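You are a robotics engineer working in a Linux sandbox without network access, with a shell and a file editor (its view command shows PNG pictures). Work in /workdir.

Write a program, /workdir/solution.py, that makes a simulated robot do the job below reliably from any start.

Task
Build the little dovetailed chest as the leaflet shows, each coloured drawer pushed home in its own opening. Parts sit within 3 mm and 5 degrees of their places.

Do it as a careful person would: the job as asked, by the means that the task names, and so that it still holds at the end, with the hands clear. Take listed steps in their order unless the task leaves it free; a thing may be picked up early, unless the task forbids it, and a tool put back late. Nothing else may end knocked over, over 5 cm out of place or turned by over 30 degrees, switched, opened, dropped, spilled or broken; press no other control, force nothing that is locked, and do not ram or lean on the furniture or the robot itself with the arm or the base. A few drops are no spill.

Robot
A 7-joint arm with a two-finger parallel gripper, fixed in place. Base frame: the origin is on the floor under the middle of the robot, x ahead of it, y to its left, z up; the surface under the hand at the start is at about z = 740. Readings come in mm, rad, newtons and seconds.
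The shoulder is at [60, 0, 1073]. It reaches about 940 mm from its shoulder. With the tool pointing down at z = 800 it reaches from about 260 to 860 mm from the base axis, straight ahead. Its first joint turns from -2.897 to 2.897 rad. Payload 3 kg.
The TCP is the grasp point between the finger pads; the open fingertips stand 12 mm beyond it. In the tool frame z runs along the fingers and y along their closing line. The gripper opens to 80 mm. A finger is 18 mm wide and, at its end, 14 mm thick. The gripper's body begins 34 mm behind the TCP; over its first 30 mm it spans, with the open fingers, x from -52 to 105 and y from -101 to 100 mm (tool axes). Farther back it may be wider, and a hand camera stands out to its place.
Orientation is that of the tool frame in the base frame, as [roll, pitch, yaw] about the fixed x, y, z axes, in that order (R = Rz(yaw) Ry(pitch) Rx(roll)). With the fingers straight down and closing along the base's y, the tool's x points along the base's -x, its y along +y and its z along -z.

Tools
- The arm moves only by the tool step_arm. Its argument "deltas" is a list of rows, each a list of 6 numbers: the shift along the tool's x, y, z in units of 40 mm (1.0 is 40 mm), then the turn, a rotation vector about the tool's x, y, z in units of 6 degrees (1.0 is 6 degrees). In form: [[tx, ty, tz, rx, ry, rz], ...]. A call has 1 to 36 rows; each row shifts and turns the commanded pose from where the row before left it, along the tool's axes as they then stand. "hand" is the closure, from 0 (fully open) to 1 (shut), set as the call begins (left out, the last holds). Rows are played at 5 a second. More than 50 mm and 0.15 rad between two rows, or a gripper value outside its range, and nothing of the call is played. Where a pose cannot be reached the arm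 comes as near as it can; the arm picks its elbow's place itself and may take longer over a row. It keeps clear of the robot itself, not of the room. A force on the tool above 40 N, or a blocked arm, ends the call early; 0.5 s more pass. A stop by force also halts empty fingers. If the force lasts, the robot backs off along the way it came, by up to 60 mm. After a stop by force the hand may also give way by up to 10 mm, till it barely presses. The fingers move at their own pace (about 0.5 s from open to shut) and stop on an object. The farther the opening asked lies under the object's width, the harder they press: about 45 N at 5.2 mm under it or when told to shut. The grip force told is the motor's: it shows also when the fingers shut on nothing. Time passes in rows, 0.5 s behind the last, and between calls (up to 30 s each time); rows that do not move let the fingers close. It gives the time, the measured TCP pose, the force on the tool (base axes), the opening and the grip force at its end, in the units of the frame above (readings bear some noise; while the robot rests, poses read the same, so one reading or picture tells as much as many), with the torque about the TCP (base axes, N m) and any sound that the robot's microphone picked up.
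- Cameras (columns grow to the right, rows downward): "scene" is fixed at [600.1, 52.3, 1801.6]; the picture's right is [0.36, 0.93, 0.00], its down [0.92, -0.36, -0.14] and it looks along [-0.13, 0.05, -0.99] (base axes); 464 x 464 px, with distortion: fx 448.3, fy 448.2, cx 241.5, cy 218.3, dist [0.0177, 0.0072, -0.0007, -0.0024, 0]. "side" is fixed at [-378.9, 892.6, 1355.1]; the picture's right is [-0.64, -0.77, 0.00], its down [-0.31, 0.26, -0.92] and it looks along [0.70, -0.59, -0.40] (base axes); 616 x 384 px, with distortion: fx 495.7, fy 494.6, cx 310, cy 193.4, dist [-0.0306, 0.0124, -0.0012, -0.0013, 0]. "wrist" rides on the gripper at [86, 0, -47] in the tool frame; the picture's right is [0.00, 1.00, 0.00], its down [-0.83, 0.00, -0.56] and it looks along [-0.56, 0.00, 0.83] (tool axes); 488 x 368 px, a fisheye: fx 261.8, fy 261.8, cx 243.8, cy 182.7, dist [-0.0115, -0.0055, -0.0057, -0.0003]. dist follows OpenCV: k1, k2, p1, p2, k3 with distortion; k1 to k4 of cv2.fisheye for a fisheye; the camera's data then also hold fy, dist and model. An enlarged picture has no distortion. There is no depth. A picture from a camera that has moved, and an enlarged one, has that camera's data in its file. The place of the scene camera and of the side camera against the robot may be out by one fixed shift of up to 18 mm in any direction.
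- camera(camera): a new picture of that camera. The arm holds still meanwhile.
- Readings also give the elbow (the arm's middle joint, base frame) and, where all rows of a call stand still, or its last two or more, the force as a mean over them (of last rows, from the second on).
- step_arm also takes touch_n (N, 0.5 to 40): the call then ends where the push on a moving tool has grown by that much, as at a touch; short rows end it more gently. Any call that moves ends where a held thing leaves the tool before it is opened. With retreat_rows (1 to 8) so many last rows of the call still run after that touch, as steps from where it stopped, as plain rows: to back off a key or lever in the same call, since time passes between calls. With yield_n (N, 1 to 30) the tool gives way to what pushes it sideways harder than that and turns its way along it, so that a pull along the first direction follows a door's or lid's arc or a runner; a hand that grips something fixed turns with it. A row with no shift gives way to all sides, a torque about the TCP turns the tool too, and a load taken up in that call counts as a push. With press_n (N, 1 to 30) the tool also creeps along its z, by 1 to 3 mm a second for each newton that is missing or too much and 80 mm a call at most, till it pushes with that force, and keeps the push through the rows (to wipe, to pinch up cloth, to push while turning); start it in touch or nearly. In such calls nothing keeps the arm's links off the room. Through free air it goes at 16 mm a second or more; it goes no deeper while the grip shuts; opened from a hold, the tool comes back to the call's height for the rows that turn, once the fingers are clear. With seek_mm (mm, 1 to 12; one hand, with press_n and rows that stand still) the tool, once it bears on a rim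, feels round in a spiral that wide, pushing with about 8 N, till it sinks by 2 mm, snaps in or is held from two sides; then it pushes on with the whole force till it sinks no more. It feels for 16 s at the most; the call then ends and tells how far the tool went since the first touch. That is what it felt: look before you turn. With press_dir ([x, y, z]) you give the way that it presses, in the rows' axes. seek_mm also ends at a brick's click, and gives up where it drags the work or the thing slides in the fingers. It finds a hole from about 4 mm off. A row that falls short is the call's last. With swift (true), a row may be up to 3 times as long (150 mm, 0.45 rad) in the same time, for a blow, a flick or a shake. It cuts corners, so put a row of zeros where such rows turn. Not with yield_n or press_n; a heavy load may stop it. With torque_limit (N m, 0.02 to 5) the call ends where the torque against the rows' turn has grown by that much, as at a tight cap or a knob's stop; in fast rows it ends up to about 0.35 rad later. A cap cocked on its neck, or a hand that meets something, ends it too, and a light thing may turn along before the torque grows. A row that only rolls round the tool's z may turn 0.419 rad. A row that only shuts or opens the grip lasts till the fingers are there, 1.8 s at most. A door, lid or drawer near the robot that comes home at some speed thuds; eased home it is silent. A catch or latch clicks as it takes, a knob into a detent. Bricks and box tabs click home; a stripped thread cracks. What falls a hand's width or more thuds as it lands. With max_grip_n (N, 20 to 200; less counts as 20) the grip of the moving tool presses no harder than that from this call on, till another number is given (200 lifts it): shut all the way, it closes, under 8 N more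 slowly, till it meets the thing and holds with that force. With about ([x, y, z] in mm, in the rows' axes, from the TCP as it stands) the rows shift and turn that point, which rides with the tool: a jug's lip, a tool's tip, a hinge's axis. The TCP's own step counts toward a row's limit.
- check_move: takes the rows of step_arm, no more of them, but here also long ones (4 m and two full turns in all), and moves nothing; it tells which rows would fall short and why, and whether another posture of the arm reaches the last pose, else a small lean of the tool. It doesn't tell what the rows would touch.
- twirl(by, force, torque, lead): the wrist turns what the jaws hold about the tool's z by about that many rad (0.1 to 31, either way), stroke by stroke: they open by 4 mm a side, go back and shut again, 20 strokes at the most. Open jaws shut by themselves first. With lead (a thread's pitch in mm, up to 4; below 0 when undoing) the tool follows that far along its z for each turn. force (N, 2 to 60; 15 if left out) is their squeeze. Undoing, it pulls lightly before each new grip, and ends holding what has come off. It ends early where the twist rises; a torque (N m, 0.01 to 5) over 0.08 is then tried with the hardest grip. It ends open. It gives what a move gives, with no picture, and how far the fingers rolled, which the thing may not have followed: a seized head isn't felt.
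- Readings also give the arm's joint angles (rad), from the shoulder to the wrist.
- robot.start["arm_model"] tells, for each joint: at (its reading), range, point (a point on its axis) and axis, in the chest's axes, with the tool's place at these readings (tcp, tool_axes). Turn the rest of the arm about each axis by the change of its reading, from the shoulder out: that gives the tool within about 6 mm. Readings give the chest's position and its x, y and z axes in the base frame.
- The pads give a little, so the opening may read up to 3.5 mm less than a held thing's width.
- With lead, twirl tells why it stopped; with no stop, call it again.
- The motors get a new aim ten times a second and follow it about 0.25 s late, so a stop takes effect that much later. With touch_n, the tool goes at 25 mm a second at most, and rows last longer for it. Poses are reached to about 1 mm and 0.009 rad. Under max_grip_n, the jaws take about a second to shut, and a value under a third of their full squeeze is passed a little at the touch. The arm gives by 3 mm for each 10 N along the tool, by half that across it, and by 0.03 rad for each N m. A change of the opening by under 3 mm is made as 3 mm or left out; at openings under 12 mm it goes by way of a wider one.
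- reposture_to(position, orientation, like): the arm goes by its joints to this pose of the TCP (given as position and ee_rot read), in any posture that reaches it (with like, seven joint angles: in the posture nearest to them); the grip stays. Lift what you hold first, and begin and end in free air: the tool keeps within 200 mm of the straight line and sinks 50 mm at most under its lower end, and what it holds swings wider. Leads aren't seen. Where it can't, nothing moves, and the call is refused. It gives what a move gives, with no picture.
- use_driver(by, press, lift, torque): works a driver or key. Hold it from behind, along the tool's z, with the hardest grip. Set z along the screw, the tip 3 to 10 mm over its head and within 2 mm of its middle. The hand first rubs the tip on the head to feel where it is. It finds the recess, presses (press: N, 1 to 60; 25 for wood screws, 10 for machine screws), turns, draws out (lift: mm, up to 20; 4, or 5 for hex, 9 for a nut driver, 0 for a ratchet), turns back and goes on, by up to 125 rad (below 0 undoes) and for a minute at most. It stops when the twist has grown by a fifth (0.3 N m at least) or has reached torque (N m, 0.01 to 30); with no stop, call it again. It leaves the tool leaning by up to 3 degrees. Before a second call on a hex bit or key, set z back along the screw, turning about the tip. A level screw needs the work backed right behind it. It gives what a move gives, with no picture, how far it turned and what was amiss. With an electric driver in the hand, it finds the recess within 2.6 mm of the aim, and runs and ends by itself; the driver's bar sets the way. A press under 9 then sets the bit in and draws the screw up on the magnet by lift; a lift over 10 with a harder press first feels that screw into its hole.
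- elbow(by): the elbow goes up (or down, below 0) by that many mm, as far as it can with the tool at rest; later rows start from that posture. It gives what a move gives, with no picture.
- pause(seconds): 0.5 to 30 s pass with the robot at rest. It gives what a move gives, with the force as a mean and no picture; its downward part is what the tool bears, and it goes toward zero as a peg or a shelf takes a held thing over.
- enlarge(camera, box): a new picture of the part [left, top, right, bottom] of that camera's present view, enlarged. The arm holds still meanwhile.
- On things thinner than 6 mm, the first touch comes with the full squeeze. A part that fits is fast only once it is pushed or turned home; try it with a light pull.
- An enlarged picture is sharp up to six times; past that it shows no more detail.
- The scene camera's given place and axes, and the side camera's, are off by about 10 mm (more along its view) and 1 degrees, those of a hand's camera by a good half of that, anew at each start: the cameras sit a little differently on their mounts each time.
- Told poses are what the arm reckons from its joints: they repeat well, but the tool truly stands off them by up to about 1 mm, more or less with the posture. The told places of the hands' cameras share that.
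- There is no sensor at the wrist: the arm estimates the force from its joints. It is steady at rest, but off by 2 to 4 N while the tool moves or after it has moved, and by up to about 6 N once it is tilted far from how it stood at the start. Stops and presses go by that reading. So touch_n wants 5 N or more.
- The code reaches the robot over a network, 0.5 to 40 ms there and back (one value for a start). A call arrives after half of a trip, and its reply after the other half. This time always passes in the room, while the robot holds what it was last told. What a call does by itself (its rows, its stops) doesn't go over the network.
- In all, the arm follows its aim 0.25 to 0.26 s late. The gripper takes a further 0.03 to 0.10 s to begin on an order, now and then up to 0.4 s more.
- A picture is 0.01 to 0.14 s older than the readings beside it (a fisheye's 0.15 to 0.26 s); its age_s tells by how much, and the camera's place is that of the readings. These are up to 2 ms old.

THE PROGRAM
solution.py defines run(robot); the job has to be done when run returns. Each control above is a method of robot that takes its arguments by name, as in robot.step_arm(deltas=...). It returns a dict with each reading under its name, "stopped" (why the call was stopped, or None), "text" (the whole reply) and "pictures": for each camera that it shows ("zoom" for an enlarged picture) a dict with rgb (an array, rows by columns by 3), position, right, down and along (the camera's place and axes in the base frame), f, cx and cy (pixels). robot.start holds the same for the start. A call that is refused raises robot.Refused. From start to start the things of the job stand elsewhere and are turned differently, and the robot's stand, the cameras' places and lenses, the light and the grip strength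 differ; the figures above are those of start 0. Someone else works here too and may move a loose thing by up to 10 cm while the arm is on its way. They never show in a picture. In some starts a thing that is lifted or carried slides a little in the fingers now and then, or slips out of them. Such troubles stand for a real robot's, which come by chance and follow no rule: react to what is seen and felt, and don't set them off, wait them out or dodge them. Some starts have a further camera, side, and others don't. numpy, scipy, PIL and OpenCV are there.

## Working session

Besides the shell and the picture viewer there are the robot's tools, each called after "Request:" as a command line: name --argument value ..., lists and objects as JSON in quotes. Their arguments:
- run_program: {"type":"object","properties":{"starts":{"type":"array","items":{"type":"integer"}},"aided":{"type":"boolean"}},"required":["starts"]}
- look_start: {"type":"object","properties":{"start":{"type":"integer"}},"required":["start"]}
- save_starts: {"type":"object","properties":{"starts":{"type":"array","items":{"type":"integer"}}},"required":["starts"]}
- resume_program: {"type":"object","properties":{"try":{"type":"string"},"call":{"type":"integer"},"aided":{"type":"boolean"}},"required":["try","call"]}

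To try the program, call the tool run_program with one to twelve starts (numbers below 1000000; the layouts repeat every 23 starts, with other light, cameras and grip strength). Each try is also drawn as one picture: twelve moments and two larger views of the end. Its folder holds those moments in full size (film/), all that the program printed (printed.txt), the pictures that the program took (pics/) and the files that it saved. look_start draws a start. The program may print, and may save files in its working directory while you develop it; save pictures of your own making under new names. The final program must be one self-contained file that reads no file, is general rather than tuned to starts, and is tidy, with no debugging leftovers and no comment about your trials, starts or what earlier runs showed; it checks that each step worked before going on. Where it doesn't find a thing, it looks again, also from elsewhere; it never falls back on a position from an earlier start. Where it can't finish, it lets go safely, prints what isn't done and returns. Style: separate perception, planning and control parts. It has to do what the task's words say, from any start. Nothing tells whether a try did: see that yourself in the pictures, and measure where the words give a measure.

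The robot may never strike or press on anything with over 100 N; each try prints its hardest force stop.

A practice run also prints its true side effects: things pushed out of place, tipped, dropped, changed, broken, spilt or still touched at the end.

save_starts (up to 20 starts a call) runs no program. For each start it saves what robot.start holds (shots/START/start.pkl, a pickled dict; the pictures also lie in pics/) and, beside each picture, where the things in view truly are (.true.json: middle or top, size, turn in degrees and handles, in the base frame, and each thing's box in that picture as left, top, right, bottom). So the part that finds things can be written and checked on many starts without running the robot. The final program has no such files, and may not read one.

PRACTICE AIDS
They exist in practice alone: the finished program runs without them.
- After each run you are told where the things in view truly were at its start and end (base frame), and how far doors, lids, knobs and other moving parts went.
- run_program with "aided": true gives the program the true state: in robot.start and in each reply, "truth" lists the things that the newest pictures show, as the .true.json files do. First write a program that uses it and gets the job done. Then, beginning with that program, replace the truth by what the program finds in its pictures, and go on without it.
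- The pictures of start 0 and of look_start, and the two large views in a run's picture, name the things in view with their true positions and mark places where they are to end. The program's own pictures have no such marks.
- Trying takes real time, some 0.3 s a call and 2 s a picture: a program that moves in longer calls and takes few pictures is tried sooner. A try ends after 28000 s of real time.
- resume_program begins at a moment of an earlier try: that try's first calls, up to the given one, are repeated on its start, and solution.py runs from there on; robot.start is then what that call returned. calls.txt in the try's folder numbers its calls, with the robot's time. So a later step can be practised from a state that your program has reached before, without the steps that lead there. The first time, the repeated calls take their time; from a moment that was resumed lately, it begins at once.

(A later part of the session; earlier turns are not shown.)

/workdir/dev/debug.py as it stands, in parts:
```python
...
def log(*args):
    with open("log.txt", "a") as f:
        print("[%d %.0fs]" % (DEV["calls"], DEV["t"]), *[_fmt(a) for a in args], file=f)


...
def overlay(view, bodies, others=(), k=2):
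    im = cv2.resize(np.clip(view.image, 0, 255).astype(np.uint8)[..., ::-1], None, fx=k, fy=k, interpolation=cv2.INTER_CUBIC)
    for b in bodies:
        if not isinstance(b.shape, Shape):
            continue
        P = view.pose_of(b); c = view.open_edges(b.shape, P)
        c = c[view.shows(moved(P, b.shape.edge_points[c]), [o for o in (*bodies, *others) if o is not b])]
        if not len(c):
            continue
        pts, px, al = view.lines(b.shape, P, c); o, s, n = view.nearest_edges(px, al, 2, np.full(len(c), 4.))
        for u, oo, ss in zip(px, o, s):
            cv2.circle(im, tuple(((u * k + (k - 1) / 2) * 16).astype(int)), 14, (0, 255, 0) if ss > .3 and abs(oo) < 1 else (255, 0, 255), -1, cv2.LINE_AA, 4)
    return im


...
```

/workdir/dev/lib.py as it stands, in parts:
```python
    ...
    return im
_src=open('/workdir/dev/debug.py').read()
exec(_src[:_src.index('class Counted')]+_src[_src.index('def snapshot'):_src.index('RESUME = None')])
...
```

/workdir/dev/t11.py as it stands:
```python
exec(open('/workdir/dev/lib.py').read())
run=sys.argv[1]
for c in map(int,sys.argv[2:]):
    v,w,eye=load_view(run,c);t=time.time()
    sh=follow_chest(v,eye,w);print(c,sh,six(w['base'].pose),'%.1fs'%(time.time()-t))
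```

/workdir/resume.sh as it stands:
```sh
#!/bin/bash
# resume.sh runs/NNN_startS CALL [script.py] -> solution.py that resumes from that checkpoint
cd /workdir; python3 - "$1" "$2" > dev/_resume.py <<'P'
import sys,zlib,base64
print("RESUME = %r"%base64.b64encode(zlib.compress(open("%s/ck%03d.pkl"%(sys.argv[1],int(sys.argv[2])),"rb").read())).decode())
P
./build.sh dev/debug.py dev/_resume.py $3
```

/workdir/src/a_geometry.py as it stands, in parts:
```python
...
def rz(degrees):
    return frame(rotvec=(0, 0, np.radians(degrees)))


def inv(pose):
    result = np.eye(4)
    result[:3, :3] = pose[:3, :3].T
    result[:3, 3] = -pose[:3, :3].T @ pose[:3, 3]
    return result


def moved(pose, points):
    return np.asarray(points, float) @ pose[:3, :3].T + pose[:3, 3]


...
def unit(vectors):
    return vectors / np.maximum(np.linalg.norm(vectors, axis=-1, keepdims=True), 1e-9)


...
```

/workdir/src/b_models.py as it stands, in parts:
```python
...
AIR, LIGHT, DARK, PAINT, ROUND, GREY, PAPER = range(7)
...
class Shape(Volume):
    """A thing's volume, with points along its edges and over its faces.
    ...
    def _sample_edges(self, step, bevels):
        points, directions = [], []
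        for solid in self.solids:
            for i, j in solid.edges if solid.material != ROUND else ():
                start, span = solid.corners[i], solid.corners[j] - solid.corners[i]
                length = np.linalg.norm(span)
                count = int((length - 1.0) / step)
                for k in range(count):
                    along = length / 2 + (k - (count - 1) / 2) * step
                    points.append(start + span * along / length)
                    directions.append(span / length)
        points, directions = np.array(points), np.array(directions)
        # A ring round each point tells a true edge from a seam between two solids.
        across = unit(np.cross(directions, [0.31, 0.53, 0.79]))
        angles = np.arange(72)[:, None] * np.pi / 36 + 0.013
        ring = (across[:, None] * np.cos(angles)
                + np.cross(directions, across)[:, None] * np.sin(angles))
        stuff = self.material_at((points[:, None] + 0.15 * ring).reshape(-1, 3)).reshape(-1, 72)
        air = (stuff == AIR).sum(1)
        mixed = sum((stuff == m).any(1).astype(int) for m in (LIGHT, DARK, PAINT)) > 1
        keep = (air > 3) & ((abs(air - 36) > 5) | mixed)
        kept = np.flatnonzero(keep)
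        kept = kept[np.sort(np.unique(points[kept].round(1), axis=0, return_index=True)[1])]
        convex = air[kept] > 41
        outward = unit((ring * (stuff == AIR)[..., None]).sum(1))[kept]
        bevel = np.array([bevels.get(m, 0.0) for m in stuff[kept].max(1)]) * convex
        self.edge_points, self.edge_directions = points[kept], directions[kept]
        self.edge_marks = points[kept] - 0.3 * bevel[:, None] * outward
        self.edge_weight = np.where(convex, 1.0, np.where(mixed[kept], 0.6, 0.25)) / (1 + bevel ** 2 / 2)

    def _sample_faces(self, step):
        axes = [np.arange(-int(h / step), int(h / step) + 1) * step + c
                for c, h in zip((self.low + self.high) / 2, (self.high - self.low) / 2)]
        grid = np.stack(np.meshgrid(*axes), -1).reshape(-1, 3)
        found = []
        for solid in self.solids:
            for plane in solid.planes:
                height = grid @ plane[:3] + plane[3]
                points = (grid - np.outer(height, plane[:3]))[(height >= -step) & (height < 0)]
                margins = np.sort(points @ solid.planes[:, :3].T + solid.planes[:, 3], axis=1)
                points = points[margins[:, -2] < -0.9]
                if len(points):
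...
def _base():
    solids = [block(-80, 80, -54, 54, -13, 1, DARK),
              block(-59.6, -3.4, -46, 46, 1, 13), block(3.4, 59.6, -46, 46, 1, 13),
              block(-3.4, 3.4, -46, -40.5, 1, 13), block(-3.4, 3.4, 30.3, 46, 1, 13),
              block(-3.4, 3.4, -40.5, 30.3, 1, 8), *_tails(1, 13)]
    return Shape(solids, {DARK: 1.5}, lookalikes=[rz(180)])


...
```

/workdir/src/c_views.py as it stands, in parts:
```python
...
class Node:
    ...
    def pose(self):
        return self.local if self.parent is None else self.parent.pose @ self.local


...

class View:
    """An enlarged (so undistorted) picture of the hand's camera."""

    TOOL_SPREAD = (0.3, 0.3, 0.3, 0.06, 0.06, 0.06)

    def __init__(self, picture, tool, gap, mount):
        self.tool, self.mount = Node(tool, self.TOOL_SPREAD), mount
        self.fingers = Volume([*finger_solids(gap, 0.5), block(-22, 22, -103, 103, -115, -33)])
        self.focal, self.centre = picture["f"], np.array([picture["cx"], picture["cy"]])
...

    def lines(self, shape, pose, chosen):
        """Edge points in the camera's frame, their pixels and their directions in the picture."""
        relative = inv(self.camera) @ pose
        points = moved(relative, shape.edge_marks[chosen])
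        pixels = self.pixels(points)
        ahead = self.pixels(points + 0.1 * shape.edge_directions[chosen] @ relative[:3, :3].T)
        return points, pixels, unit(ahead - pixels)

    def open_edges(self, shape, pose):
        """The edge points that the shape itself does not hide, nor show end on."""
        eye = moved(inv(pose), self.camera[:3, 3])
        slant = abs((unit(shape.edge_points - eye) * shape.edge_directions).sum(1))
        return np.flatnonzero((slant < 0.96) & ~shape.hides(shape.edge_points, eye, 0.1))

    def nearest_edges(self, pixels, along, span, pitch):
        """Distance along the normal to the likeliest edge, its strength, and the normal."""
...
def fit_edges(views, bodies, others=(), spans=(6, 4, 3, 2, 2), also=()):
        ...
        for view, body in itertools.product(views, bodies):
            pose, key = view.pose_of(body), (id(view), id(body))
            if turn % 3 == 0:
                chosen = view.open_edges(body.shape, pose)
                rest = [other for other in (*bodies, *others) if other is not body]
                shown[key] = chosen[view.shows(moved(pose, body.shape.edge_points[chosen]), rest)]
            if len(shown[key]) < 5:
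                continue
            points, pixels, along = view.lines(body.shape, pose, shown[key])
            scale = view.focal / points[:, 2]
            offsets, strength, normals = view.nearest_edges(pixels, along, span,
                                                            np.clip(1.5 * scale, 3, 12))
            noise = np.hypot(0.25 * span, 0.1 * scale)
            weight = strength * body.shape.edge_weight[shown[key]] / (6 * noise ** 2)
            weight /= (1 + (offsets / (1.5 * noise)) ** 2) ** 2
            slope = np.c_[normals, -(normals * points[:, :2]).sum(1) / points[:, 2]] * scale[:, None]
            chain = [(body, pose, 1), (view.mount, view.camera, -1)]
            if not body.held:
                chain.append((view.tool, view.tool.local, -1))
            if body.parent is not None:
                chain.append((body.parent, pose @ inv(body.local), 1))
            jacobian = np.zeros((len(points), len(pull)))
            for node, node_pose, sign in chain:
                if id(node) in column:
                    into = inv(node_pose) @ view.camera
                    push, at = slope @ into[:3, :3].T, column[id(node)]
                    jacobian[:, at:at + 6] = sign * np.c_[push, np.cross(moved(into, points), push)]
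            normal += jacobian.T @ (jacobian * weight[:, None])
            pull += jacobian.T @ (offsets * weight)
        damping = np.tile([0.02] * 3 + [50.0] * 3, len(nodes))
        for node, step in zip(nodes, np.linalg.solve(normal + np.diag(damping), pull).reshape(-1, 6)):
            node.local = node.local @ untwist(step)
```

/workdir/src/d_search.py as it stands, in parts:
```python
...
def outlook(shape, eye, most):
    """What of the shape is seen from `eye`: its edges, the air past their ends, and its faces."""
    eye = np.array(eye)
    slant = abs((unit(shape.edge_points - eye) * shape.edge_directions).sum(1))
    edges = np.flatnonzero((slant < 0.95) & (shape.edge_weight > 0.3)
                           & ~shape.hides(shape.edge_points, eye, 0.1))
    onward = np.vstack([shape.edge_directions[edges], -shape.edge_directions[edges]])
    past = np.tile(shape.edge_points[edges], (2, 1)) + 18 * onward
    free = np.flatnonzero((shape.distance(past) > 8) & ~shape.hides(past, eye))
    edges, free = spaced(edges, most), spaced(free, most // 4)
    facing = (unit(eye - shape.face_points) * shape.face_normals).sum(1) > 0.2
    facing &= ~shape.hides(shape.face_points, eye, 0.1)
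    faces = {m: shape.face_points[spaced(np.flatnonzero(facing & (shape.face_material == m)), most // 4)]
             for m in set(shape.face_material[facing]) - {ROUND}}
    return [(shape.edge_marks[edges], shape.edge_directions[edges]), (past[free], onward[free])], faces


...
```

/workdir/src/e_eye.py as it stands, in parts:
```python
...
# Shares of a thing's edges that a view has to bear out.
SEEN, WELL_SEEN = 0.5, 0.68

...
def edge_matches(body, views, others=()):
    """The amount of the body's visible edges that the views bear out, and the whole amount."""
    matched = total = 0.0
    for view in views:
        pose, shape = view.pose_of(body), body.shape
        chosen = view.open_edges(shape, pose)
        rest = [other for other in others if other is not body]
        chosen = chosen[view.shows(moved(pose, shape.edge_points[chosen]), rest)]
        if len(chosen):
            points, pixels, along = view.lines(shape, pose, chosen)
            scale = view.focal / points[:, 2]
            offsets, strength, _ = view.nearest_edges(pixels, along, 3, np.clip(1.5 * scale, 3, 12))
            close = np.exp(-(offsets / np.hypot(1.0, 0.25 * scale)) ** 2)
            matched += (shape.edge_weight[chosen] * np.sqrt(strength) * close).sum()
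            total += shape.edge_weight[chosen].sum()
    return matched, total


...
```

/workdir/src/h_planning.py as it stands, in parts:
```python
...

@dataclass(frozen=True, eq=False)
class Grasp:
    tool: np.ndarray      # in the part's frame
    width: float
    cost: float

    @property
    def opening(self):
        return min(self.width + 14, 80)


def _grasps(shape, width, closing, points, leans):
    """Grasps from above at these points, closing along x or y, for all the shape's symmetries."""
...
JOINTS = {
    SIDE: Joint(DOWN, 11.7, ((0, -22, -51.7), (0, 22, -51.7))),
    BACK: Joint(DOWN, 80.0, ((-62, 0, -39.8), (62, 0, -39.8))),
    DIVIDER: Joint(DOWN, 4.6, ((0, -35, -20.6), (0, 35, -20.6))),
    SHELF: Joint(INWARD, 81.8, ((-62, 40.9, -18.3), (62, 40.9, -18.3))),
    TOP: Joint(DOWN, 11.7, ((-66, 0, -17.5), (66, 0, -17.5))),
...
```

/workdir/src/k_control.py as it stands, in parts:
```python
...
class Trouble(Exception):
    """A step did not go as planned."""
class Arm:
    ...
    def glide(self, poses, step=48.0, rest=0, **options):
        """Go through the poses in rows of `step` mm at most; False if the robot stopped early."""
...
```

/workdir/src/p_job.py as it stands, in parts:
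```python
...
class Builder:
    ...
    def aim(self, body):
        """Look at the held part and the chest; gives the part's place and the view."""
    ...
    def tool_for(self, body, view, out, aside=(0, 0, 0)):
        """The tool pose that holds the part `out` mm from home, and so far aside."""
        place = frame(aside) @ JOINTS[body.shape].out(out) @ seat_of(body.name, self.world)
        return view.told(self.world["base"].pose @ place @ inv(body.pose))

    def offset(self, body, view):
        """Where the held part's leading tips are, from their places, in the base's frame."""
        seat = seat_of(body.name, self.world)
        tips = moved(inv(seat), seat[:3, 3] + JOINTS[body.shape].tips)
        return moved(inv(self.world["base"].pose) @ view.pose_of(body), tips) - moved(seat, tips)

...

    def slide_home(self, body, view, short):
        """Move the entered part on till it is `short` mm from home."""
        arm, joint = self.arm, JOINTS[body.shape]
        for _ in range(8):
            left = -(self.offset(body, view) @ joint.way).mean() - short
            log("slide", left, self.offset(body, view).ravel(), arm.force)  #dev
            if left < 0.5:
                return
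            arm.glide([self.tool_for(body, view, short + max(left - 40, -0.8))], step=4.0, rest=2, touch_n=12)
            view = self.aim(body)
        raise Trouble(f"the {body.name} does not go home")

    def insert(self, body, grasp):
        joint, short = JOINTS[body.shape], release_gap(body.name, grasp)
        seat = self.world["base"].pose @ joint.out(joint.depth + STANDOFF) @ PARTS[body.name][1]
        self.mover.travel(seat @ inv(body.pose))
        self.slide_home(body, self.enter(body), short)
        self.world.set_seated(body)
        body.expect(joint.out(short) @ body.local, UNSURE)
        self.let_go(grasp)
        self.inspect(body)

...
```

View /workdir/v/a.png

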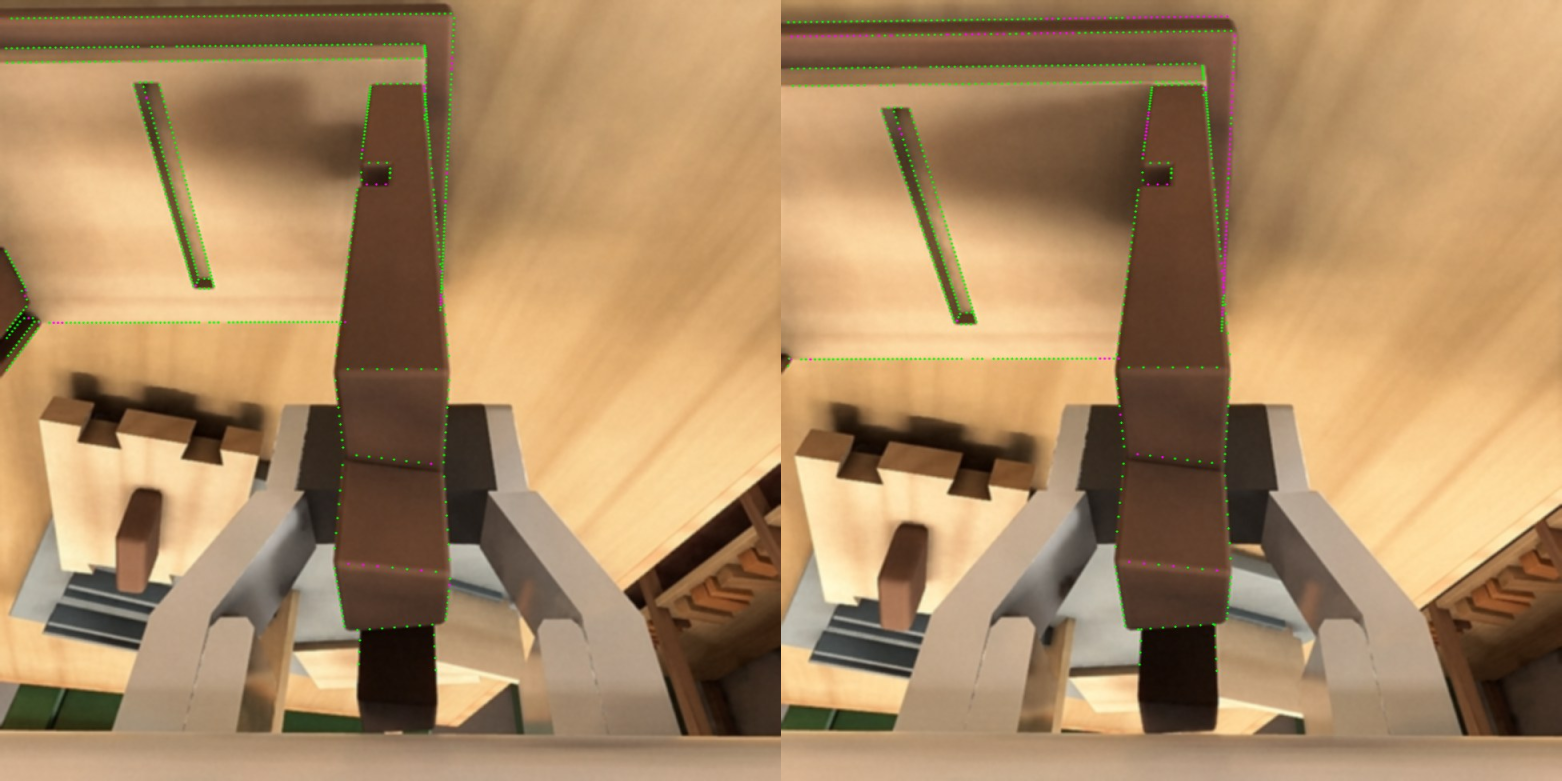

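```bash
cd /workdir && python3 - <<'E'
p='/workdir/src/b_models.py';s=open(p).read()
s=s.replace("""        points, directions = [], []
        for solid in self.solids:
            for i, j in solid.edges if solid.material != ROUND else ():
                start, span = solid.corners[i], solid.corners[j] - solid.corners[i]
                length = np.linalg.norm(span)
                count = int((length - 1.0) / step)
                for k in range(count):
                    along = length / 2 + (k - (count - 1) / 2) * step
                    points.append(start + span * along / length)
                    directions.append(span / length)
        points, directions = np.array(points), np.array(directions)
""","""        ends = [solid.corners[[i, j]] for solid in self.solids if solid.material != ROUND
                for i, j in solid.edges]
        samples, lines = [], {}
        for start, end in ends:
            along, count = unit(end - start), int((np.linalg.norm(end - start) - 1.0) / step)
            along *= np.sign(along @ [0.31, 0.53, 0.79])
            line = lines.setdefault(tuple(np.r_[along, np.cross(start, along)].round(2) + 0.0), len(lines))
            samples += [(*(start + end) / 2 + (k - (count - 1) / 2) * step * along, *along, line)
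                        for k in range(count)]
        points, directions, numbers = np.split(np.array(samples), [3, 6], axis=1)
""")
s=s.replace("""        outward = unit((ring * (stuff == AIR)[..., None]).sum(1))[kept]
        bevel = np.array([bevels.get(m, 0.0) for m in stuff[kept].max(1)]) * convex
        self.edge_points, self.edge_directions = points[kept], directions[kept]
        self.edge_marks = points[kept] - 0.3 * bevel[:, None] * outward
        self.edge_weight = np.where(convex, 1.0, np.where(mixed[kept], 0.6, 0.25)) / (1 + bevel ** 2 / 2)
""","""        self.edge_points, self.edge_directions = points[kept], directions[kept]
        self.edge_line = numbers[kept, 0].astype(int)
        self.edge_outward = unit((ring * (stuff == AIR)[..., None]).sum(1))[kept]
        self.edge_fillet = np.array([fillets.get(m, 0.0) for m in stuff[kept].max(1)]) * convex
        self.edge_weight = np.where(convex, 1.0, np.where(mixed[kept], 0.6, 0.25))

    def apparent_edges(self, chosen, eye):
        \"\"\"Where these rounded edges show from `eye`, and how unsure (mm) that is.\"\"\"
        points, outward = self.edge_points[chosen], self.edge_outward[chosen]
        across = unit(np.cross(points - eye, self.edge_directions[chosen]))
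        cosine = (across * outward).sum(1, keepdims=True)
        outline, fillet = abs(cosine) > 0.7, self.edge_fillet[chosen, None]
        marks = points + fillet * (np.where(outline, across * np.sign(cosine), outward) - 1.414 * outward)
        return marks, (0.07 + fillet * np.where(outline, 0.15, 0.5))[:, 0]
""")
s=s.replace("bevels","fillets")
s=s.replace("return Shape(solids, {DARK: 1.5}, lookalikes=[rz(180)])","return Shape(solids, {DARK: 2.0}, lookalikes=[rz(180)])")
open(p,'w').write(s)

p='/workdir/src/d_search.py';s=open(p).read()
s=s.replace("return [(shape.edge_marks[edges], shape.edge_directions[edges]), (past[free], onward[free])], faces","marks = shape.apparent_edges(edges, eye)[0]\n    return [(marks, shape.edge_directions[edges]), (past[free], onward[free])], faces")
open(p,'w').write(s)

p='/workdir/src/c_views.py';s=open(p).read()
old=s[s.index("    def lines("):s.index("    def open_edges")]
s=s.replace(old,'''    def measure(self, shape, pose, chosen, span):
        """Look for these edge points of a shape within `span` pixels of where they should be."""
        relative = inv(self.camera) @ pose
        marks, unsure = shape.apparent_edges(chosen, inv(relative)[:3, 3])
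        points = moved(relative, marks)
        pixels, scale = self.pixels(points), self.focal / points[:, 2]
        along = unit(self.pixels(points + 0.1 * shape.edge_directions[chosen] @ relative[:3, :3].T) - pixels)
        offsets, strength, normals = self.nearest_edges(pixels, along, span, np.clip(1.5 * scale, 3, 12))
        return Edges(points, scale, unsure * scale, normals, offsets, strength)

''')
s=s.replace('''class View:''','''@dataclass
class Edges:
    """Edge points of a model, and what a picture shows near each of them."""
    points: np.ndarray     # in the camera's frame
    scale: np.ndarray      # pixels to the mm
    unsure: np.ndarray     # by how many pixels the whole edge may seem out of place
    normals: np.ndarray    # in the picture
    offsets: np.ndarray    # pixels along the normal to the edge in the picture
    strength: np.ndarray   # its contrast, from 0 to 1


class View:''')
old=s[s.index("            points, pixels, along = view.lines(body.shape"):s.index("            chain = [")]
s=s.replace(old,'''            edges = view.measure(body.shape, pose, shown[key], span)
            points, offsets = edges.points, edges.offsets
            noise = np.hypot(0.25 * span, 0.05 * edges.scale)
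            weight = edges.strength * body.shape.edge_weight[shown[key]] / (3 * noise ** 2)
            weight /= (1 + (offsets / (1.5 * np.hypot(noise, edges.unsure))) ** 2) ** 2
            slope = np.c_[edges.normals, -(edges.normals * points[:, :2]).sum(1) / points[:, 2]]
            slope *= edges.scale[:, None]
''')
s=s.replace('''            normal += jacobian.T @ (jacobian * weight[:, None])
            pull += jacobian.T @ (offsets * weight)
''','''            # All points of a straight edge share one error, which limits what a long edge tells.
            lines = body.shape.edge_line[shown[key]]
            member = (np.unique(lines)[:, None] == lines) * edges.unsure
            rows = np.c_[jacobian, offsets]
            shared = (member * weight) @ rows / np.sqrt(1 + member ** 2 @ weight)[:, None]
            sums = rows.T @ (rows * weight[:, None]) - shared.T @ shared
            normal += sums[:-1, :-1]
            pull += sums[:-1, -1]
''')
open(p,'w').write(s)

p='/workdir/src/e_eye.py';s=open(p).read()
old=s[s.index("            points, pixels, along = view.lines(shape"):s.index("    return matched, total")]
s=s.replace(old,'''            edges = view.measure(shape, pose, chosen, 3)
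            close = np.exp(-(edges.offsets / np.hypot(1.0, 0.25 * edges.scale)) ** 2)
            weight = shape.edge_weight[chosen] / (1 + (2 * edges.unsure / edges.scale) ** 2)
            matched += (weight * np.sqrt(edges.strength) * close).sum()
            total += weight.sum()
''')
open(p,'w').write(s)

for p in ('/workdir/dev/debug.py',):
    s=open(p).read()
    s=s.replace("pts, px, al = view.lines(b.shape, P, c); o, s, n = view.nearest_edges(px, al, 2, np.full(len(c), 4.))","e = view.measure(b.shape, P, c, 2); px, o, s = view.pixels(e.points), e.offsets, e.strength")
    open(p,'w').write(s)

p='/workdir/src/p_job.py';s=open(p).read()
old=s[s.index("    def slide_home"):s.index("    def insert(")]
s=s.replace(old,'''    def slide_home(self, body, view, short):
        """Move the entered part on till it is `short` mm from home."""
        arm, joint, pressed = self.arm, JOINTS[body.shape], False
        for _ in range(8):
            left = -(self.offset(body, view) @ joint.way).mean() - short
            log("slide", left, self.offset(body, view).ravel(), arm.force)  #dev
            if left < (1.5 if pressed else 0.3):
                return
            pressed = left < 40
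            arm.glide([self.tool_for(body, view, short + (-1.2 if pressed else left - 35))],
                      step=4.0, rest=2, touch_n=12)
            view = self.aim(body)
        raise Trouble(f"the {body.name} does not go home")

''')
open(p,'w').write(s)
E
python3 dev/t11.py 020_start0 40 43 52 54 57 60 67 80 83 89 92 94 98 106
```

```text
follow ([0.9  0.67] [0.89 0.88] [0.9  0.47] [0.86 0.53])
40 [0.89 0.88] [590.65  64.41 753.12  -0.12   0.07 150.24] 0.3s
43 [0.9  0.76] [590.19  63.49 753.38  -0.13   0.2  150.16] 0.0s
52 [0.81 0.88] [590.18  63.23 753.21   0.02   0.35 150.39] 0.0s
54 [0.79 0.76] [590.23  62.57 753.31   0.13   0.03 150.75] 0.0s
57 [0.87 1.  ] [590.25  62.17 752.94  -0.15   0.15 150.84] 0.1s
60 [0.87 1.  ] [590.2   62.11 753.    -0.08   0.19 150.77] 0.0s
follow ([0.49 1.  ] [0.84 1.  ] [0.2 1. ] [0.24 1.  ])
67 [0.84 1.  ] [557.95  94.66 752.64  -0.04   0.07  17.2 ] 0.5s
follow ([0.66 0.63] [0.91 0.87] [0.9  0.56] [0.91 0.56])
80 [0.91 0.87] [558.58  96.7  753.27  -0.04  -0.13  17.21] 0.5s
83 [0.86 0.87] [558.33  96.38 753.13  -0.1   -0.13  17.32] 0.0s
89 [0.83 0.88] [558.55  96.53 753.12  -0.09  -0.07  17.4 ] 0.0s
92 [0.79 0.85] [558.62  96.77 752.61   0.19   0.01  17.37] 0.0s
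94 [0.8  0.85] [558.59  96.71 752.6    0.23   0.15  17.41] 0.1s
98 [0.8  0.83] [558.66  96.68 752.51   0.15   0.1   17.44] 0.0s
106 [0.8  0.83] [558.68  96.74 752.55   0.17   0.1   17.45] 0.0s
```

```bash
cd /workdir && sed -i 's/SEEN, WELL_SEEN = 0.5, 0.68/SEEN, WELL_SEEN = 0.5, 0.78/' src/e_eye.py && ./resume.sh runs/020_start0 67 && cat > lg.sh <<'E'
#!/bin/bash
# lg.sh RUN [grep -v pattern] : compact log
cd /workdir; d=$(ls -d runs/$1* | head -1); sed -E 's/ +/ /g; s/\[ /[/g; s/ \]/]/g; s/step_arm stopped in //; s/; the commanded pose[^(]*//' $d/log.txt | grep -Ev "${2:-^$}" | cut -c1-${3:-200}
E
chmod +x lg.sh; head -3 runs/020_start0/calls.txt; tail -2 runs/020_start0/calls.txt
```

```text
1 1.1 s step_arm
2 3.6 s step_arm
3 3.7 s enlarge
105 176.9 s step_arm
106 176.9 s enlarge
```

Request:
resume_program --try "020_start0" --call 67

```text
start 0: the program ran to its end; ended at 504 s after 274 calls; force stops 0; side effects: none; picture: runs/021_start0/film.png
truly, at the start (base frame, mm): chest base middle [590.0, 64.0, 753.0], turned 150.0 degrees; chest side middle [592.0, 469.0, 803.0], turned 76.0 degrees; chest side middle [576.0, 407.0, 803.0], turned -104.0 degrees; chest back panel middle [491.0, 444.0, 791.0], turned -104.0 degrees; chest divider middle [376.0, 349.0, 772.0], turned -104.0 degrees; chest shelf middle [386.0, 478.0, 772.0], turned 25.0 degrees; chest top middle [564.0, 293.0, 768.0], turned -90.0 degrees; red brad drawer middle [617.0, -244.0, 769.0], turned 167.0 degrees; yellow brad drawer middle [449.0, -117.0, 769.0], turned 22.0 degrees; blue brad drawer middle [463.0, -297.0, 766.0], turned -112.0 degrees; green brad drawer middle [601.0, -120.0, 769.0], turned -175.0 degrees; drawer board middle [499.0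, -184.0, 745.0], turned -100.0 degrees; carcase board middle [482.0, 400.0, 751.0], turned -104.0 degrees; chest leaflet middle [827.0, 134.0, 873.0], turned -88.0 degrees
truly, at the end (base frame, mm): chest base middle [551.0, 113.0, 753.0], turned 11.0 degrees; chest side middle [487.0, 101.0, 806.0], turned -169.0 degrees; chest side middle [616.0, 127.0, 806.0], turned 12.0 degrees; chest back panel middle [544.0, 152.0, 806.0], turned -169.0 degrees; chest divider middle [552.0, 108.0, 782.0], turned -169.0 degrees; chest shelf middle [552.0, 109.0, 824.0], turned 11.0 degrees; chest top middle [551.0, 113.0, 864.0], turned -169.0 degrees; red brad drawer middle [523.0, 94.0, 784.0], turned 11.0 degrees; yellow brad drawer middle [585.0, 105.0, 784.0], turned 11.0 degrees; blue brad drawer middle [523.0, 96.0, 827.0], turned 11.0 degrees; green brad drawer middle [584.0, 109.0, 827.0], turned 11.0 degrees; drawer board middle [499.0, -184.0, 745.0], turned -100.0 degrees; chest leaflet middle [827.0, 134.0, 873.0], turned -88.0 degrees; carcase board middle [482.0, 400.0, 751.0], turned -104.0 degrees
```

```bash
cd /workdir && ./lg.sh 021 "follow|line up" | head -150
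```

```text
[67 0s] checkpoint (base right side)
[67 0s] site ()
[69 143s] locate left side 0.81 84.94 [592.68 468.19 802.96 -141.49 -111.19 -0.02]
[71 147s] locate left side 0.87 100.82 [592.59 468.11 802.92 -141.51 -111.22 -0.1]
[71 147s] grasp left side 0.00 [0. -0. -26.] 0.00
[74 151s] hover left side 0.85 [-0.12 -0.12 -0. 0.03 -0. 0.01] [-0.17 0.21 -0.01 -0. -0.03 -0.01]
[77 154s] grip left side 12.00 [-0.4 1.1 -0.5] [0.45 0.16 0.32 -0.03 0.2 0.05]
[80 161s] watch [0.89 0.63] 0.89 0.79 0.63 base [558.73 96.57 752.9 -0.05 -0.11 17.2] grip [-0.4 -0.25 -0.17 -0.38 -0.1 -0.34]
[83 163s] watch [0.87 0.88] 0.87 0.68 0.88 base [558.78 96.52 753.25 -0.07 -0.22 17.28] grip [-0.19 -0.36 -0.4 -0.06 -0.21 -0.61]
[84 164s] lined (0 0) [0.17 0.15 -0.44 0. 0.15 -0.42]
[85 166s] probe 0.20 [-0.5 0.49 -5.74 -0.67 0.49 -5.72] [0.3 0.96 -0.5]
[86 166s] watch [0.83 0.86] 0.82 0.47 0.86 base [558.51 97. 752.86 0.25 0.03 17.34] grip [-0.2 -0.36 -0.4 -0.09 -0.2 -0.61]
[86 166s] entered 2.90 [-0.47 0.06 8.8 -0.59 0.06 8.53]
[86 166s] slide 8.66 [-0.47 0.06 8.8 -0.59 0.06 8.53] [0. 1. -0.5]
[88 167s] watch [0.77 0.83] 0.77 0.10 0.83 base [558.37 96.76 752.78 0.16 0.07 17.25] grip [-0.18 -0.36 -0.45 -0.14 -0.16 -0.61]
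[88 167s] slide 0.74 [-0.36 0.02 0.79 -0.33 0.02 0.69] [-1.7 1.3 5.6]
[91 171s] watch [0.83 1.] 0.83 0.77 0.85 base [558.81 96.54 752.72 0.07 0. 17.21] grip 
[91 171s] inspect left side (right side [-0.05 0.19 0.68 -0.15 -0.18 0.17]) (left side [0.13 0.03 -0.48 0.05 -0.11 -0.03])
[91 171s] checkpoint (base right side left side)
[93 174s] locate back 0.85 inf [491.61 443.24 790.8 -0.17 -0.13 76.32]
[93 174s] grasp back 0.00 [0. 0. 26.] 0.00
[96 178s] hover back 0.81 [-0.05 -0.01 0.17 0. 0.01 0.03] [-0.04 -0.03 0.09 0. 0.01 0.01]
[99 182s] grip back 6.00 [-0.6 0.7 0.] [0.28 -0.08 -0.24 0.18 -0.13 0.36]
[102 186s] watch [0.84 0.89] 0.88 0.78 0.78 0.89 base [558.49 95.76 752.75 -0.11 0.06 17.16] grip [-0.28 -0.35 0.21 -0.33 0.15 -0.59]
[105 188s] watch [0.83 0.89] 0.87 0.77 0.76 0.89 base [558.42 95.27 752.57 -0.13 0.08 17.21] grip [0.18 -0.36 -0.23 -0.23 0.7 -0.58]
[115 196s] lined (0 0) [0.29 -0.01 -0.12 0.29 -0.16 -0.3]
[116 197s] probe -0.10 [0.49 0.06 -5.78 0.49 -0.08 -5.84] [-0.19 1.74 -1.6]
[117 197s] watch [0.82 0.88] 0.84 0.79 0.75 0.88 base [558.59 95.44 752.8 -0.08 -0.02 17.2] grip [0.03 -0.33 -0.2 -0.28 0.63 -0.58]
[117 197s] entered 3.55 [0.58 0.28 76.45 0.58 -0.15 76.3]
[117 197s] slide 76.38 [0.58 0.28 76.45 0.58 -0.15 76.3] [-0.7 1.6 -1.6]
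[119 200s] watch [0.83 0.86] 0.81 0.81 0.80 0.86 base [558.5 95.56 752.7 0.13 0.13 17.27] grip [-0.02 -0.33 0.03 -0.17 0.04 -0.63]
[119 200s] slide 40.90 [0.45 -0.08 40.27 0.44 0.06 41.54] [-0.6 -0.3 -0.6]
[121 203s] watch [0.81 0.79] 0.72 0.87 0.81 0.79 base [558.42 95.36 753.15 0.05 0.05 17.35] grip [0.13 -0.37 -0.05 -0.17 0.34 -0.53]
[121 203s] slide 5.15 [-0.94 0.26 5.34 -0.94 0.13 4.95] [-0.5 0.5 -0.8]
[123 204s] watch [0.83 0.8] 0.73 0.87 0.81 0.80 base [558.41 95.5 753.03 0.12 0.06 17.32] grip [0.41 -0.38 -0.1 -0.15 0.84 -0.45]
[123 204s] slide 0.28 [-0.97 0.21 1.02 -0.98 -0.11 -0.45] [-0.5 0.5 2.4]
[126 207s] watch [0.83 1.] 0.84 0.83 0.77 0.74 base [558.4 95.23 752.75 0.09 0.19 17.26] grip 
[126 207s] inspect back (right side [-0.16 -0.07 0.66 -0.05 -0.2 -0.26]) (left side [0.02 -0.02 -0.43 0.12 -0.06 0.01]) (back [-3.05 0.51 3.27 0.52 1.46 -0.13])
[126 207s] checkpoint (base right side left side back)
[128 210s] locate divider 0.84 20.61 [376.56 347.93 771.91 0.11 0.71 76.82]
[128 210s] grasp divider 4.20 [0. -37. 12.] 42.00
[131 215s] hover divider 0.50 [-0.33 -0.06 -0.02 -0.01 -0.04 0.03] [0.06 0.23 -0.02 -0.01 0.01 0.]
[134 218s] grip divider 6.00 [0. 0.1 -0.2] [-0.56 0.54 0.46 -0.02 0.04 0.19]
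[137 223s] watch [0.75 0.71] 0.88 0.77 0.81 0.37 0.71 base [557.44 95.37 752.95 0.01 -0.08 17.02] grip [-0.96 -0.42 0.15 0.31 -0.78 -0.5]
[140 226s] watch [0.77 0.76] 0.84 0.69 0.73 0.60 0.76 base [557.74 95.17 753.1 -0.14 -0.12 17.] grip [0.02 -0.52 0.32 0.2 -0.06 -0.41]
[144 230s] lined (0 0) [-0.09 0.17 -0.25 0.06 0.17 -0.62]
[145 231s] probe 0.80 [-0.28 -0.07 -4.95 -0.14 -0.07 -5.32] [-0.02 0.94 1.3]
[146 231s] watch [0.79 0.79] 0.84 0.75 0.78 0.51 0.79 base [557.53 95.41 753.22 0. -0.07 16.96] grip [-3.48 -0.5 -1.24 0.24 -1.12 -0.47]
[146 231s] entered 3.67 [-0.14 -4.6 0.93 -0.13 -4.62 -0.92]
[146 231s] slide 0.01 [-0.14 -4.6 0.93 -0.13 -4.62 -0.92] [-0.3 0.9 1.3]
[149 234s] watch [0.76 1.] 0.86 0.81 0.83 0.34 0.80 base [557.06 95.27 752.74 -0.02 -0.22 16.99] grip 
[149 234s] inspect divider (right side [0.38 0.21 0.85 0.16 -0.28 -0.07]) (left side [-0.29 0.24 -0.45 -0.12 -0. 0.17]) (back [-3.06 0.13 3.21 0.39 1.51 -0.37]) (divider [0.07 0.43 -0.01 1.69 0.57 -0.
[149 234s] checkpoint (base right side left side back divider)
[151 242s] locate shelf 0.84 inf [386.86 477.71 772.25 0.14 0.01 25.58]
[151 242s] grasp shelf 0.00 [0. 0. 8.] 0.00
[154 246s] hover shelf 0.81 [0.01 0.24 0.19 -0.02 -0.01 -0.01] [0.2 0.01 0.15 -0. -0. -0.02]
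[157 249s] grip shelf 6.00 [0.1 0.5 -0.4] [0.1 0.04 0.08 -0.01 0.11 -0.05]
[160 255s] watch [0.73 0.83] 0.56 0.72 0.65 0.00 0.61 0.83 base [557.29 96.82 753.02 0.02 0.12 17.55] grip [0.01 -0.28 -0.37 -0.13 0.24 -0.72]
[163 257s] watch [0.67 0.84] 0.25 0.73 0.62 0.30 0.00 0.84 base [557.23 96.35 752.8 -0.02 -0.02 17.17] grip [0.03 -0.24 -0.37 -0.07 0.21 -0.8]
[173 265s] lined (0 0) [0.16 0.04 -0.39 0.16 -0.69 -0.13]
[174 267s] probe -0.47 [0.41 10.01 0.01 0.41 9.28 0.27] [-0.29 0.4 -0.6]
[175 267s] watch [0.71 0.83] 0.22 0.76 0.67 0.38 0.00 0.83 base [557.37 97.38 752.55 0.1 -0.01 17.08] grip [0.03 -0.23 -0.38 -0.08 0.23 -0.81]
[175 267s] entered 6.04 [0.08 -75.25 0.38 0.08 -75.76 0.61]
[175 267s] slide 75.50 [0.08 -75.25 0.38 0.08 -75.76 0.61] [-0.4 0.3 -0.6]
[177 270s] watch [0.71 0.81] 0.37 0.78 0.75 0.48 0.00 0.81 base [557.84 96.39 752.79 -0.11 0.12 17.26] grip [0.19 -0.21 -0.44 -0.09 0.16 -0.85]
[177 270s] slide 39.59 [-0.14 -39.25 0.14 -0.15 -39.93 0.71] [-1.4 -0.3 3.8]
[179 274s] watch [0.72 0.75] 0.67 0.69 0.72 0.29 0.81 0.75 base [558.49 96.44 752.93 -0.3 0.04 17.22] grip [0.08 -0.29 -0.38 0.28 0.22 -0.72]
[179 274s] slide -0.65 [0.13 0.66 -0.44 0.12 0.64 0.81] [-0.2 -1.9 0.6]
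[182 277s] watch [0.77 1.] 0.73 0.79 0.79 0.78 0.24 0.78 base [558.43 96.07 752.47 -0.21 -0.05 17.16] grip 
[182 277s] inspect shelf (right side [0.49 -0.12 0.77 0.17 -0.22 -0.05]) (left side [0.15 0.1 -0.45 -0.15 -0.14 0.08]) (shelf [0.41 0.68 0.32 0.19 0.12 -0.08]) (back [-3.18 0.52 3.26 0.49 1.21 0.06]) 
[182 277s] checkpoint (base right side left side shelf back divider)
[184 280s] locate top 0.88 inf [565.22 292.66 768.59 -0.18 -0.07 90.76]
[184 280s] grasp top 0.00 [0. 0. 9.5] 0.00
[187 284s] hover top 0.91 [0.02 0.23 0.21 0.03 0. 0.08] [0.01 -0.19 0.18 0.01 0.01 0.06]
[190 287s] grip top 14.00 [0.7 0.1 -1.5] [0.21 -0.63 0.09 0.2 -0.18 -0.01]
[193 293s] watch [0.78 0.82] 0.77 0.00 0.79 0.51 0.40 0.00 0.82 base [557.93 95.83 752.16 -0.01 0.25 16.9] grip [-0.01 -0.34 -0.01 0.02 0.11 -0.62]
[196 296s] watch [0.8 0.84] 0.78 0.00 0.80 0.35 0.22 0.00 0.84 base [558.08 95.8 752.39 -0.09 0.14 17.2] grip [-0.04 -0.34 0.05 0.05 0.2 -0.63]
[202 300s] lined (0 0) [-0.28 -0.33 -0.44 -0.29 -0.09 -0.13]
[203 302s] probe -0.00 [-0.4 -0.13 -5.94 -0.4 0.11 -5.63] [-0.23 0.28 -0.6]
[204 302s] watch [0.85 0.84] 0.81 0.00 0.85 0.00 0.00 0.00 0.84 base [557.93 95.69 752.73 -0.11 0.24 17.2] grip [-0.02 -0.38 0.04 0.04 0.13 -0.64]
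[204 302s] entered 3.28 [-0.34 -0.14 7.7 -0.34 0.14 8.42]
[204 302s] slide 8.06 [-0.34 -0.14 7.7 -0.34 0.14 8.42] [-0.3 0.2 -0.6]
[206 304s] watch [0.83 0.85] 0.83 0.00 0.80 0.00 0.00 0.00 0.85 base [558.1 95.9 752.31 0. 0.17 17.24] grip [-0.02 -0.38 0.04 0.06 0.14 -0.65]
[206 304s] slide 0.92 [0.3 0.02 0.74 0.3 0.03 1.09] [-1.3 -0.2 4.3]
[209 307s] watch [0.85 1.] 0.72 0.86 0.72 0.82 0.00 0.00 0.00 base [558.09 96.22 752.48 0.07 0.11 17.44] grip 
[209 307s] inspect top (top [0.03 -0.1 0.76 -0.04 -0.15 -0.21]) (right side [0.37 0.15 0.87 0.09 -0.19 -0.05]) (left side [0.05 -0.03 -0.42 -0.04 -0.11 0.15]) (shelf [0.41 0.68 0.32 0.19 0.12 -0.08]) 
[209 307s] checkpoint (base top right side left side shelf back divider)
[211 312s] locate red 0.82 inf [615.64 -245.21 768.46 0.07 -0.05 167.84]
[211 312s] grasp red 0.00 [0. -23. 11.] 18.00
[214 317s] hover red 0.82 [0.09 0.11 0.13 0.02 -0.07 -0.01] [0.05 0.02 0.08 -0.02 0. -0.02]
[217 320s] grip red 56.00 [-0.4 0.8 -0.6] [-0.22 0.49 -0.16 0.17 -0.23 -0.01]
[221 331s] watch [0.7 0.81] 0.51 0.00 0.27 0.55 0.73 0.00 0.21 0.74 base [557.18 96.78 752.74 -0.23 -0.14 16.96] grip [-0.17 -0.16 -0.31 -0.04 0.21 -0.2]
[224 334s] watch [0.66 0.79] 0.50 0.00 0.31 0.44 0.69 0.00 0.18 0.79 base [554.08 107.37 752.83 -0.13 -0.1 12.52] grip [-0.2 -0.18 -0.29 -0.06 0.15 -0.24]
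[229 339s] lined (0 0) [0.13 -0.01 0.04 -0.02 -0.06 0.27]
[230 341s] probe 0.04 [-0.48 9.24 0.08 -0.56 9.57 0.2] [0.78 0.75 -0.1]
[231 341s] watch [0.53 0.76] 0.48 0.00 0.10 0.23 0.58 0.00 0.08 0.76 base [555.31 104.69 752.86 -0.12 -0.14 11.45] grip [-0.09 -0.27 -0.35 -0.18 0.3 -0.27]
[231 341s] entered 8.27 [-0.45 -73.73 -0.01 -0.46 -72.2 -0.03]
[231 341s] slide 34.97 [-0.45 -73.73 -0.01 -0.46 -72.2 -0.03] [0.6 0.9 -0.1]
[233 344s] watch [0.49 0.8] 0.63 0.00 0.27 0.39 0.32 0.00 0.07 0.80 base [552.44 108.95 753.35 -0.2 0.01 10.9] grip [0.08 -0.26 -0.48 -0.22 -0.1 -0.25]
[233 344s] slide 5.96 [0.9 -44.12 1.61 0.77 -43.8 1.81] [0.4 -3.8 2.1]
[235 346s] watch [0.41 0.79] 0.44 0.00 0.13 0.32 0.34 0.00 0.00 0.79 base [552.24 110.27 753.12 -0.36 -0.61 11.04] grip [-0.05 -0.27 -0.39 -0.22 0.06 -0.24]
[235 346s] slide 2.24 [-0.73 -40.09 3.71 -0.33 -40.38 3.08] [-0.1 -4. 2.4]
[237 348s] watch [0.45 0.81] 0.44 0.00 0.21 0.22 0.45 0.00 0.00 0.81 base [552.81 108.58 752.76 -0.12 0.06 8.74] grip [0.02 -0.26 -0.46 -0.22 -0.24 -0.28]
[237 348s] slide 0.95 [-0.65 -39.89 3.53 -1.05 -38. 4.11] [0. -4.8 4.6]
[240 352s] watch [0.77 1.] 0.64 0.76 0.84 0.69 0.79 0.74 0.40 0.50 base [552.18 107.01 752.95 -0.05 -0.12 10.72] grip 
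[240 352s] inspect red (top [-0.11 -0.24 0.53 -0.22 0.06 -0.08]) (red [0.36 -38.06 -0.18 0.86 0.05 0.56]) (right side [-0.25 -0.21 0.65 0.36 -0.25 0.1]) (left side [-0.18 0.02 -0.57 -0.21 -0.09 0.17])
[243 357s] watch [0.64 1.] 0.55 0.00 0.77 0.54 0.63 0.87 0.08 0.00 base [552.08 107.64 752.85 -0.53 0.05 10.49] grip 
[243 357s] inspect red (top [0.03 -0.1 0.76 -0.04 -0.15 -0.21]) (red [-0.39 -39.56 0.24 2.12 0.05 1.57]) (right side [-0.01 0.1 0.48 0.37 -0.22 -0.21]) (left side [0.3 -0.02 -0.45 -0.05 -0.01 0.1]) (s
[244 360s] pushed [-0.2 -3.2 1.9] [-0.39 -0.39 -0.86 0.07 -0.29 0.15]
[246 362s] watch [0.67 1.] 0.64 0.69 0.79 0.54 0.64 0.73 0.28 0.63 base [551.67 108.15 753. -0.34 -0.06 10.27] grip 
[246 362s] inspect red (top [-0.2 -0.02 0.69 0.28 -0.26 -0.19]) (red [0.88 -2.31 0.09 -0.06 -0.1 -1.31]) (right side [-0.23 0. 0.7 0.43 -0.04 0.01]) (left side [0.13 0.02 -0.41 -0.36 0.02 -0.01]) (she
[246 362s] checkpoint (base top red right side left side shelf back divider)
[248 366s] locate yellow 0.79 inf [448.05 -117.03 768.42 -0.09 -0.27 22.64]
[248 366s] grasp yellow 0.00 [0. -23. 11.] 18.00
[251 370s] hover yellow 0.81 [-0.11 0.06 0.27 -0.02 -0.06 0.06] [0.13 -0.13 0.14 -0.01 0.01 0.03]
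[254 373s] grip yellow 56.20 [0. 0.2 0.5] [0.36 0.78 0.01 0.05 -0.08 0.03]
[257 378s] watch [0.61 0.78] 0.26 0.00 0.46 0.58 0.05 0.66 0.01 0.14 0.78 base [550.47 109.99 752.73 -0.16 0.06 10.27] grip [-0.57 -0.24 -0.48 -0.17 0.44 0.09]
[260 380s] watch [0.84 0.79] 0.72 0.00 0.58 0.50 0.00 0.89 0.05 0.07 0.79 base [551.01 108.71 752.85 -0.08 -0.12 10.29] grip [-0.88 -0.07 -0.37 -0.13 0.04 0.21]
[263 383s] lined (0 0) [0.03 0.07 0.01 0.21 -0.17 -0.28]
[264 385s] probe 0.06 [0.12 9.5 0.42 0.3 9.26 0.14] [-0.36 0.27 0.2]
[265 385s] watch [0.76 0.77] 0.70 0.00 0.47 0.46 0.00 0.78 0.04 0.16 0.77 base [551.34 107.68 752.91 -0.15 -0.12 10.51] grip [-0.54 -0.27 -0.54 -0.16 -0.2 0.28]
[265 385s] entered 7.09 [0.1 -74.19 0.69 0.3 -74.91 0.37]
[265 385s] slide 36.55 [0.1 -74.19 0.69 0.3 -74.91 0.37] [-0.4 0.2 0.2]
[267 389s] watch [0.46 0.81] 0.38 0.00 0.41 0.35 0.00 0.46 0.04 0.06 0.81 base [551.54 108.28 753.06 0.05 -0.18 9.9] grip [-0.44 -0.27 -0.54 -0.08 0.03 0.11]
[267 389s] slide 0.59 [0.23 -39.06 0.36 0.19 -38.12 0.41] [1.5 -3.4 1.8]
[270 392s] watch [0.73 1.] 0.49 0.91 0.68 0.83 0.66 0.54 0.57 0.01 0.49 base [551.27 110.99 752.71 0.12 -0.23 10.94] grip 
[270 392s] inspect yellow (top [0.04 -0.14 0.72 0.11 0.07 0.05]) (red [0.94 -2.07 0.17 -0.27 0.26 -1.39]) (yellow [-0.28 -42.23 -0.28 0.78 0.1 -0.16]) (right side [-0.07 -0.03 0.86 0.2 -0.14 -0.28]) (
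[273 397s] watch [0.73 1.] 0.52 0.00 0.75 0.80 0.60 0.64 0.88 0.00 0.00 base [550.78 112.3 752.98 -0.29 -0.31 10.99] grip 
[273 397s] inspect yellow (top [0.03 -0.1 0.76 -0.04 -0.15 -0.21]) (red [0.51 -2.31 0.18 0.1 -0.13 -1.41]) (yellow [0.09 -42.57 -0.55 1.41 0.11 -0.66]) (right side [0.02 0.13 0.84 0.14 -0.17 -0.18]) (
[274 401s] pushed [1.6 -4.1 1.7] [-0.21 -0.1 -0.85 -0.22 -0.31 0.31]
[276 402s] watch [0.71 1.] 0.55 0.72 0.76 0.87 0.77 0.62 0.63 0.00 0.61 base [551.18 111.95 752.96 -0.3 -0.12 10.36] grip 
[276 402s] inspect yellow (top [0.06 -0.08 0.67 0.32 0.02 -0.24]) (red [0.61 -2.53 0.07 -0.19 -0.59 -0.84]) (yellow [-0.46 -1.38 0.56 0.24 -0.22 0.78]) (right side [-0.05 0.16 0.84 0.18 -0.1 -0.26]) (
[276 402s] checkpoint (base top red yellow right side left side shelf back divider)
[278 407s] locate blue 0.82 inf [462.8 -296.98 765.77 12.01 11.61 -110.19]
[278 407s] grasp blue 0.00 [0. -23. 11.] 18.00
[281 415s] hover blue 0.76 [0.32 0.16 0.26 -0.57 -0.41 0.13] [0.02 0.2 0.09 -0.03 -0.02 0.03]
[284 419s] grip blue 56.00 [0.3 0.3 0.6] [0.3 0.51 -0.28 0.16 -0.13 0.17]
[287 427s] watch [0.81 0.87] 0.56 0.93 0.00 0.75 0.74 0.59 0.36 0.00 0.00 0.87 base [550.45 112.63 752.56 -0.11 -0.13 11.79] grip [-0.51 -0.19 -0.06 -0.27 -0.03 -0.09]
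[290 429s] watch [0.81 0.86] 0.60 0.92 0.00 0.79 0.66 0.67 0.34 0.00 0.00 0.86 base [550.5 113.23 752.85 0.08 0.13 11.17] grip [-0.5 -0.22 -0.06 -0.27 -0.04 -0.14]
[294 432s] lined (0 0) [0.21 0.2 -0.13 0.07 -0.17 0.08]
[295 434s] probe 0.24 [0.67 9.35 -0.09 0.54 9.16 0.12] [-0.16 -0.28 -0.1]
[296 434s] watch [0.81 0.8] 0.60 0.94 0.76 0.76 0.69 0.53 0.56 0.00 0.21 0.80 base [550.7 113.08 752.85 0.07 -0.13 11.31] grip [-0.52 -0.23 -0.06 -0.25 0.06 -0.12]
[296 434s] entered 6.81 [0.8 -74.88 0.02 0.82 -75.19 -0.02]
[296 434s] slide 47.03 [0.8 -74.88 0.02 0.82 -75.19 -0.02] [-0.1 -0.3 -0.1]
[298 437s] watch [0.78 0.81] 0.54 0.87 0.71 0.81 0.38 0.82 0.62 0.00 0.57 0.81 base [551.16 112.94 753.16 0.11 0.16 10.75] grip [-0.44 -0.2 -0.13 -0.21 -0.21 -0.03]
[298 437s] slide 12.06 [-0.34 -40.29 0.17 -0.51 -39.84 0.43] [-1.1 -0.3 -0.8]
[300 440s] watch [0.82 0.81] 0.58 0.89 0.75 0.79 0.39 0.80 0.56 0.00 0.63 0.81 base [551.38 112.9 753.19 0. 0.06 10.52] grip [-0.24 -0.27 -0.28 -0.44 -0.33 -0.18]
[300 440s] slide -0.93 [-0.29 -27.18 0.95 -0.29 -26.96 0.95] [-2. -0.4 -0.5]
[303 442s] watch [0.8 1.] 0.57 0.81 0.63 0.78 0.84 0.81 0.80 0.72 0.00 0.49 base [551.12 113.25 752.69 -0.19 0.07 10.92] grip 
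[303 442s] inspect blue (top [-0.71 -0.03 0.71 0.14 -0.35 0.71]) (red [0.66 -2.44 0.08 -0.06 -0.54 -0.85]) (yellow [-0.19 -1.63 0.52 0.33 -0.07 0.93]) (blue [0.42 -27.53 0.07 0.03 -0.24 0.37]) (right 
```

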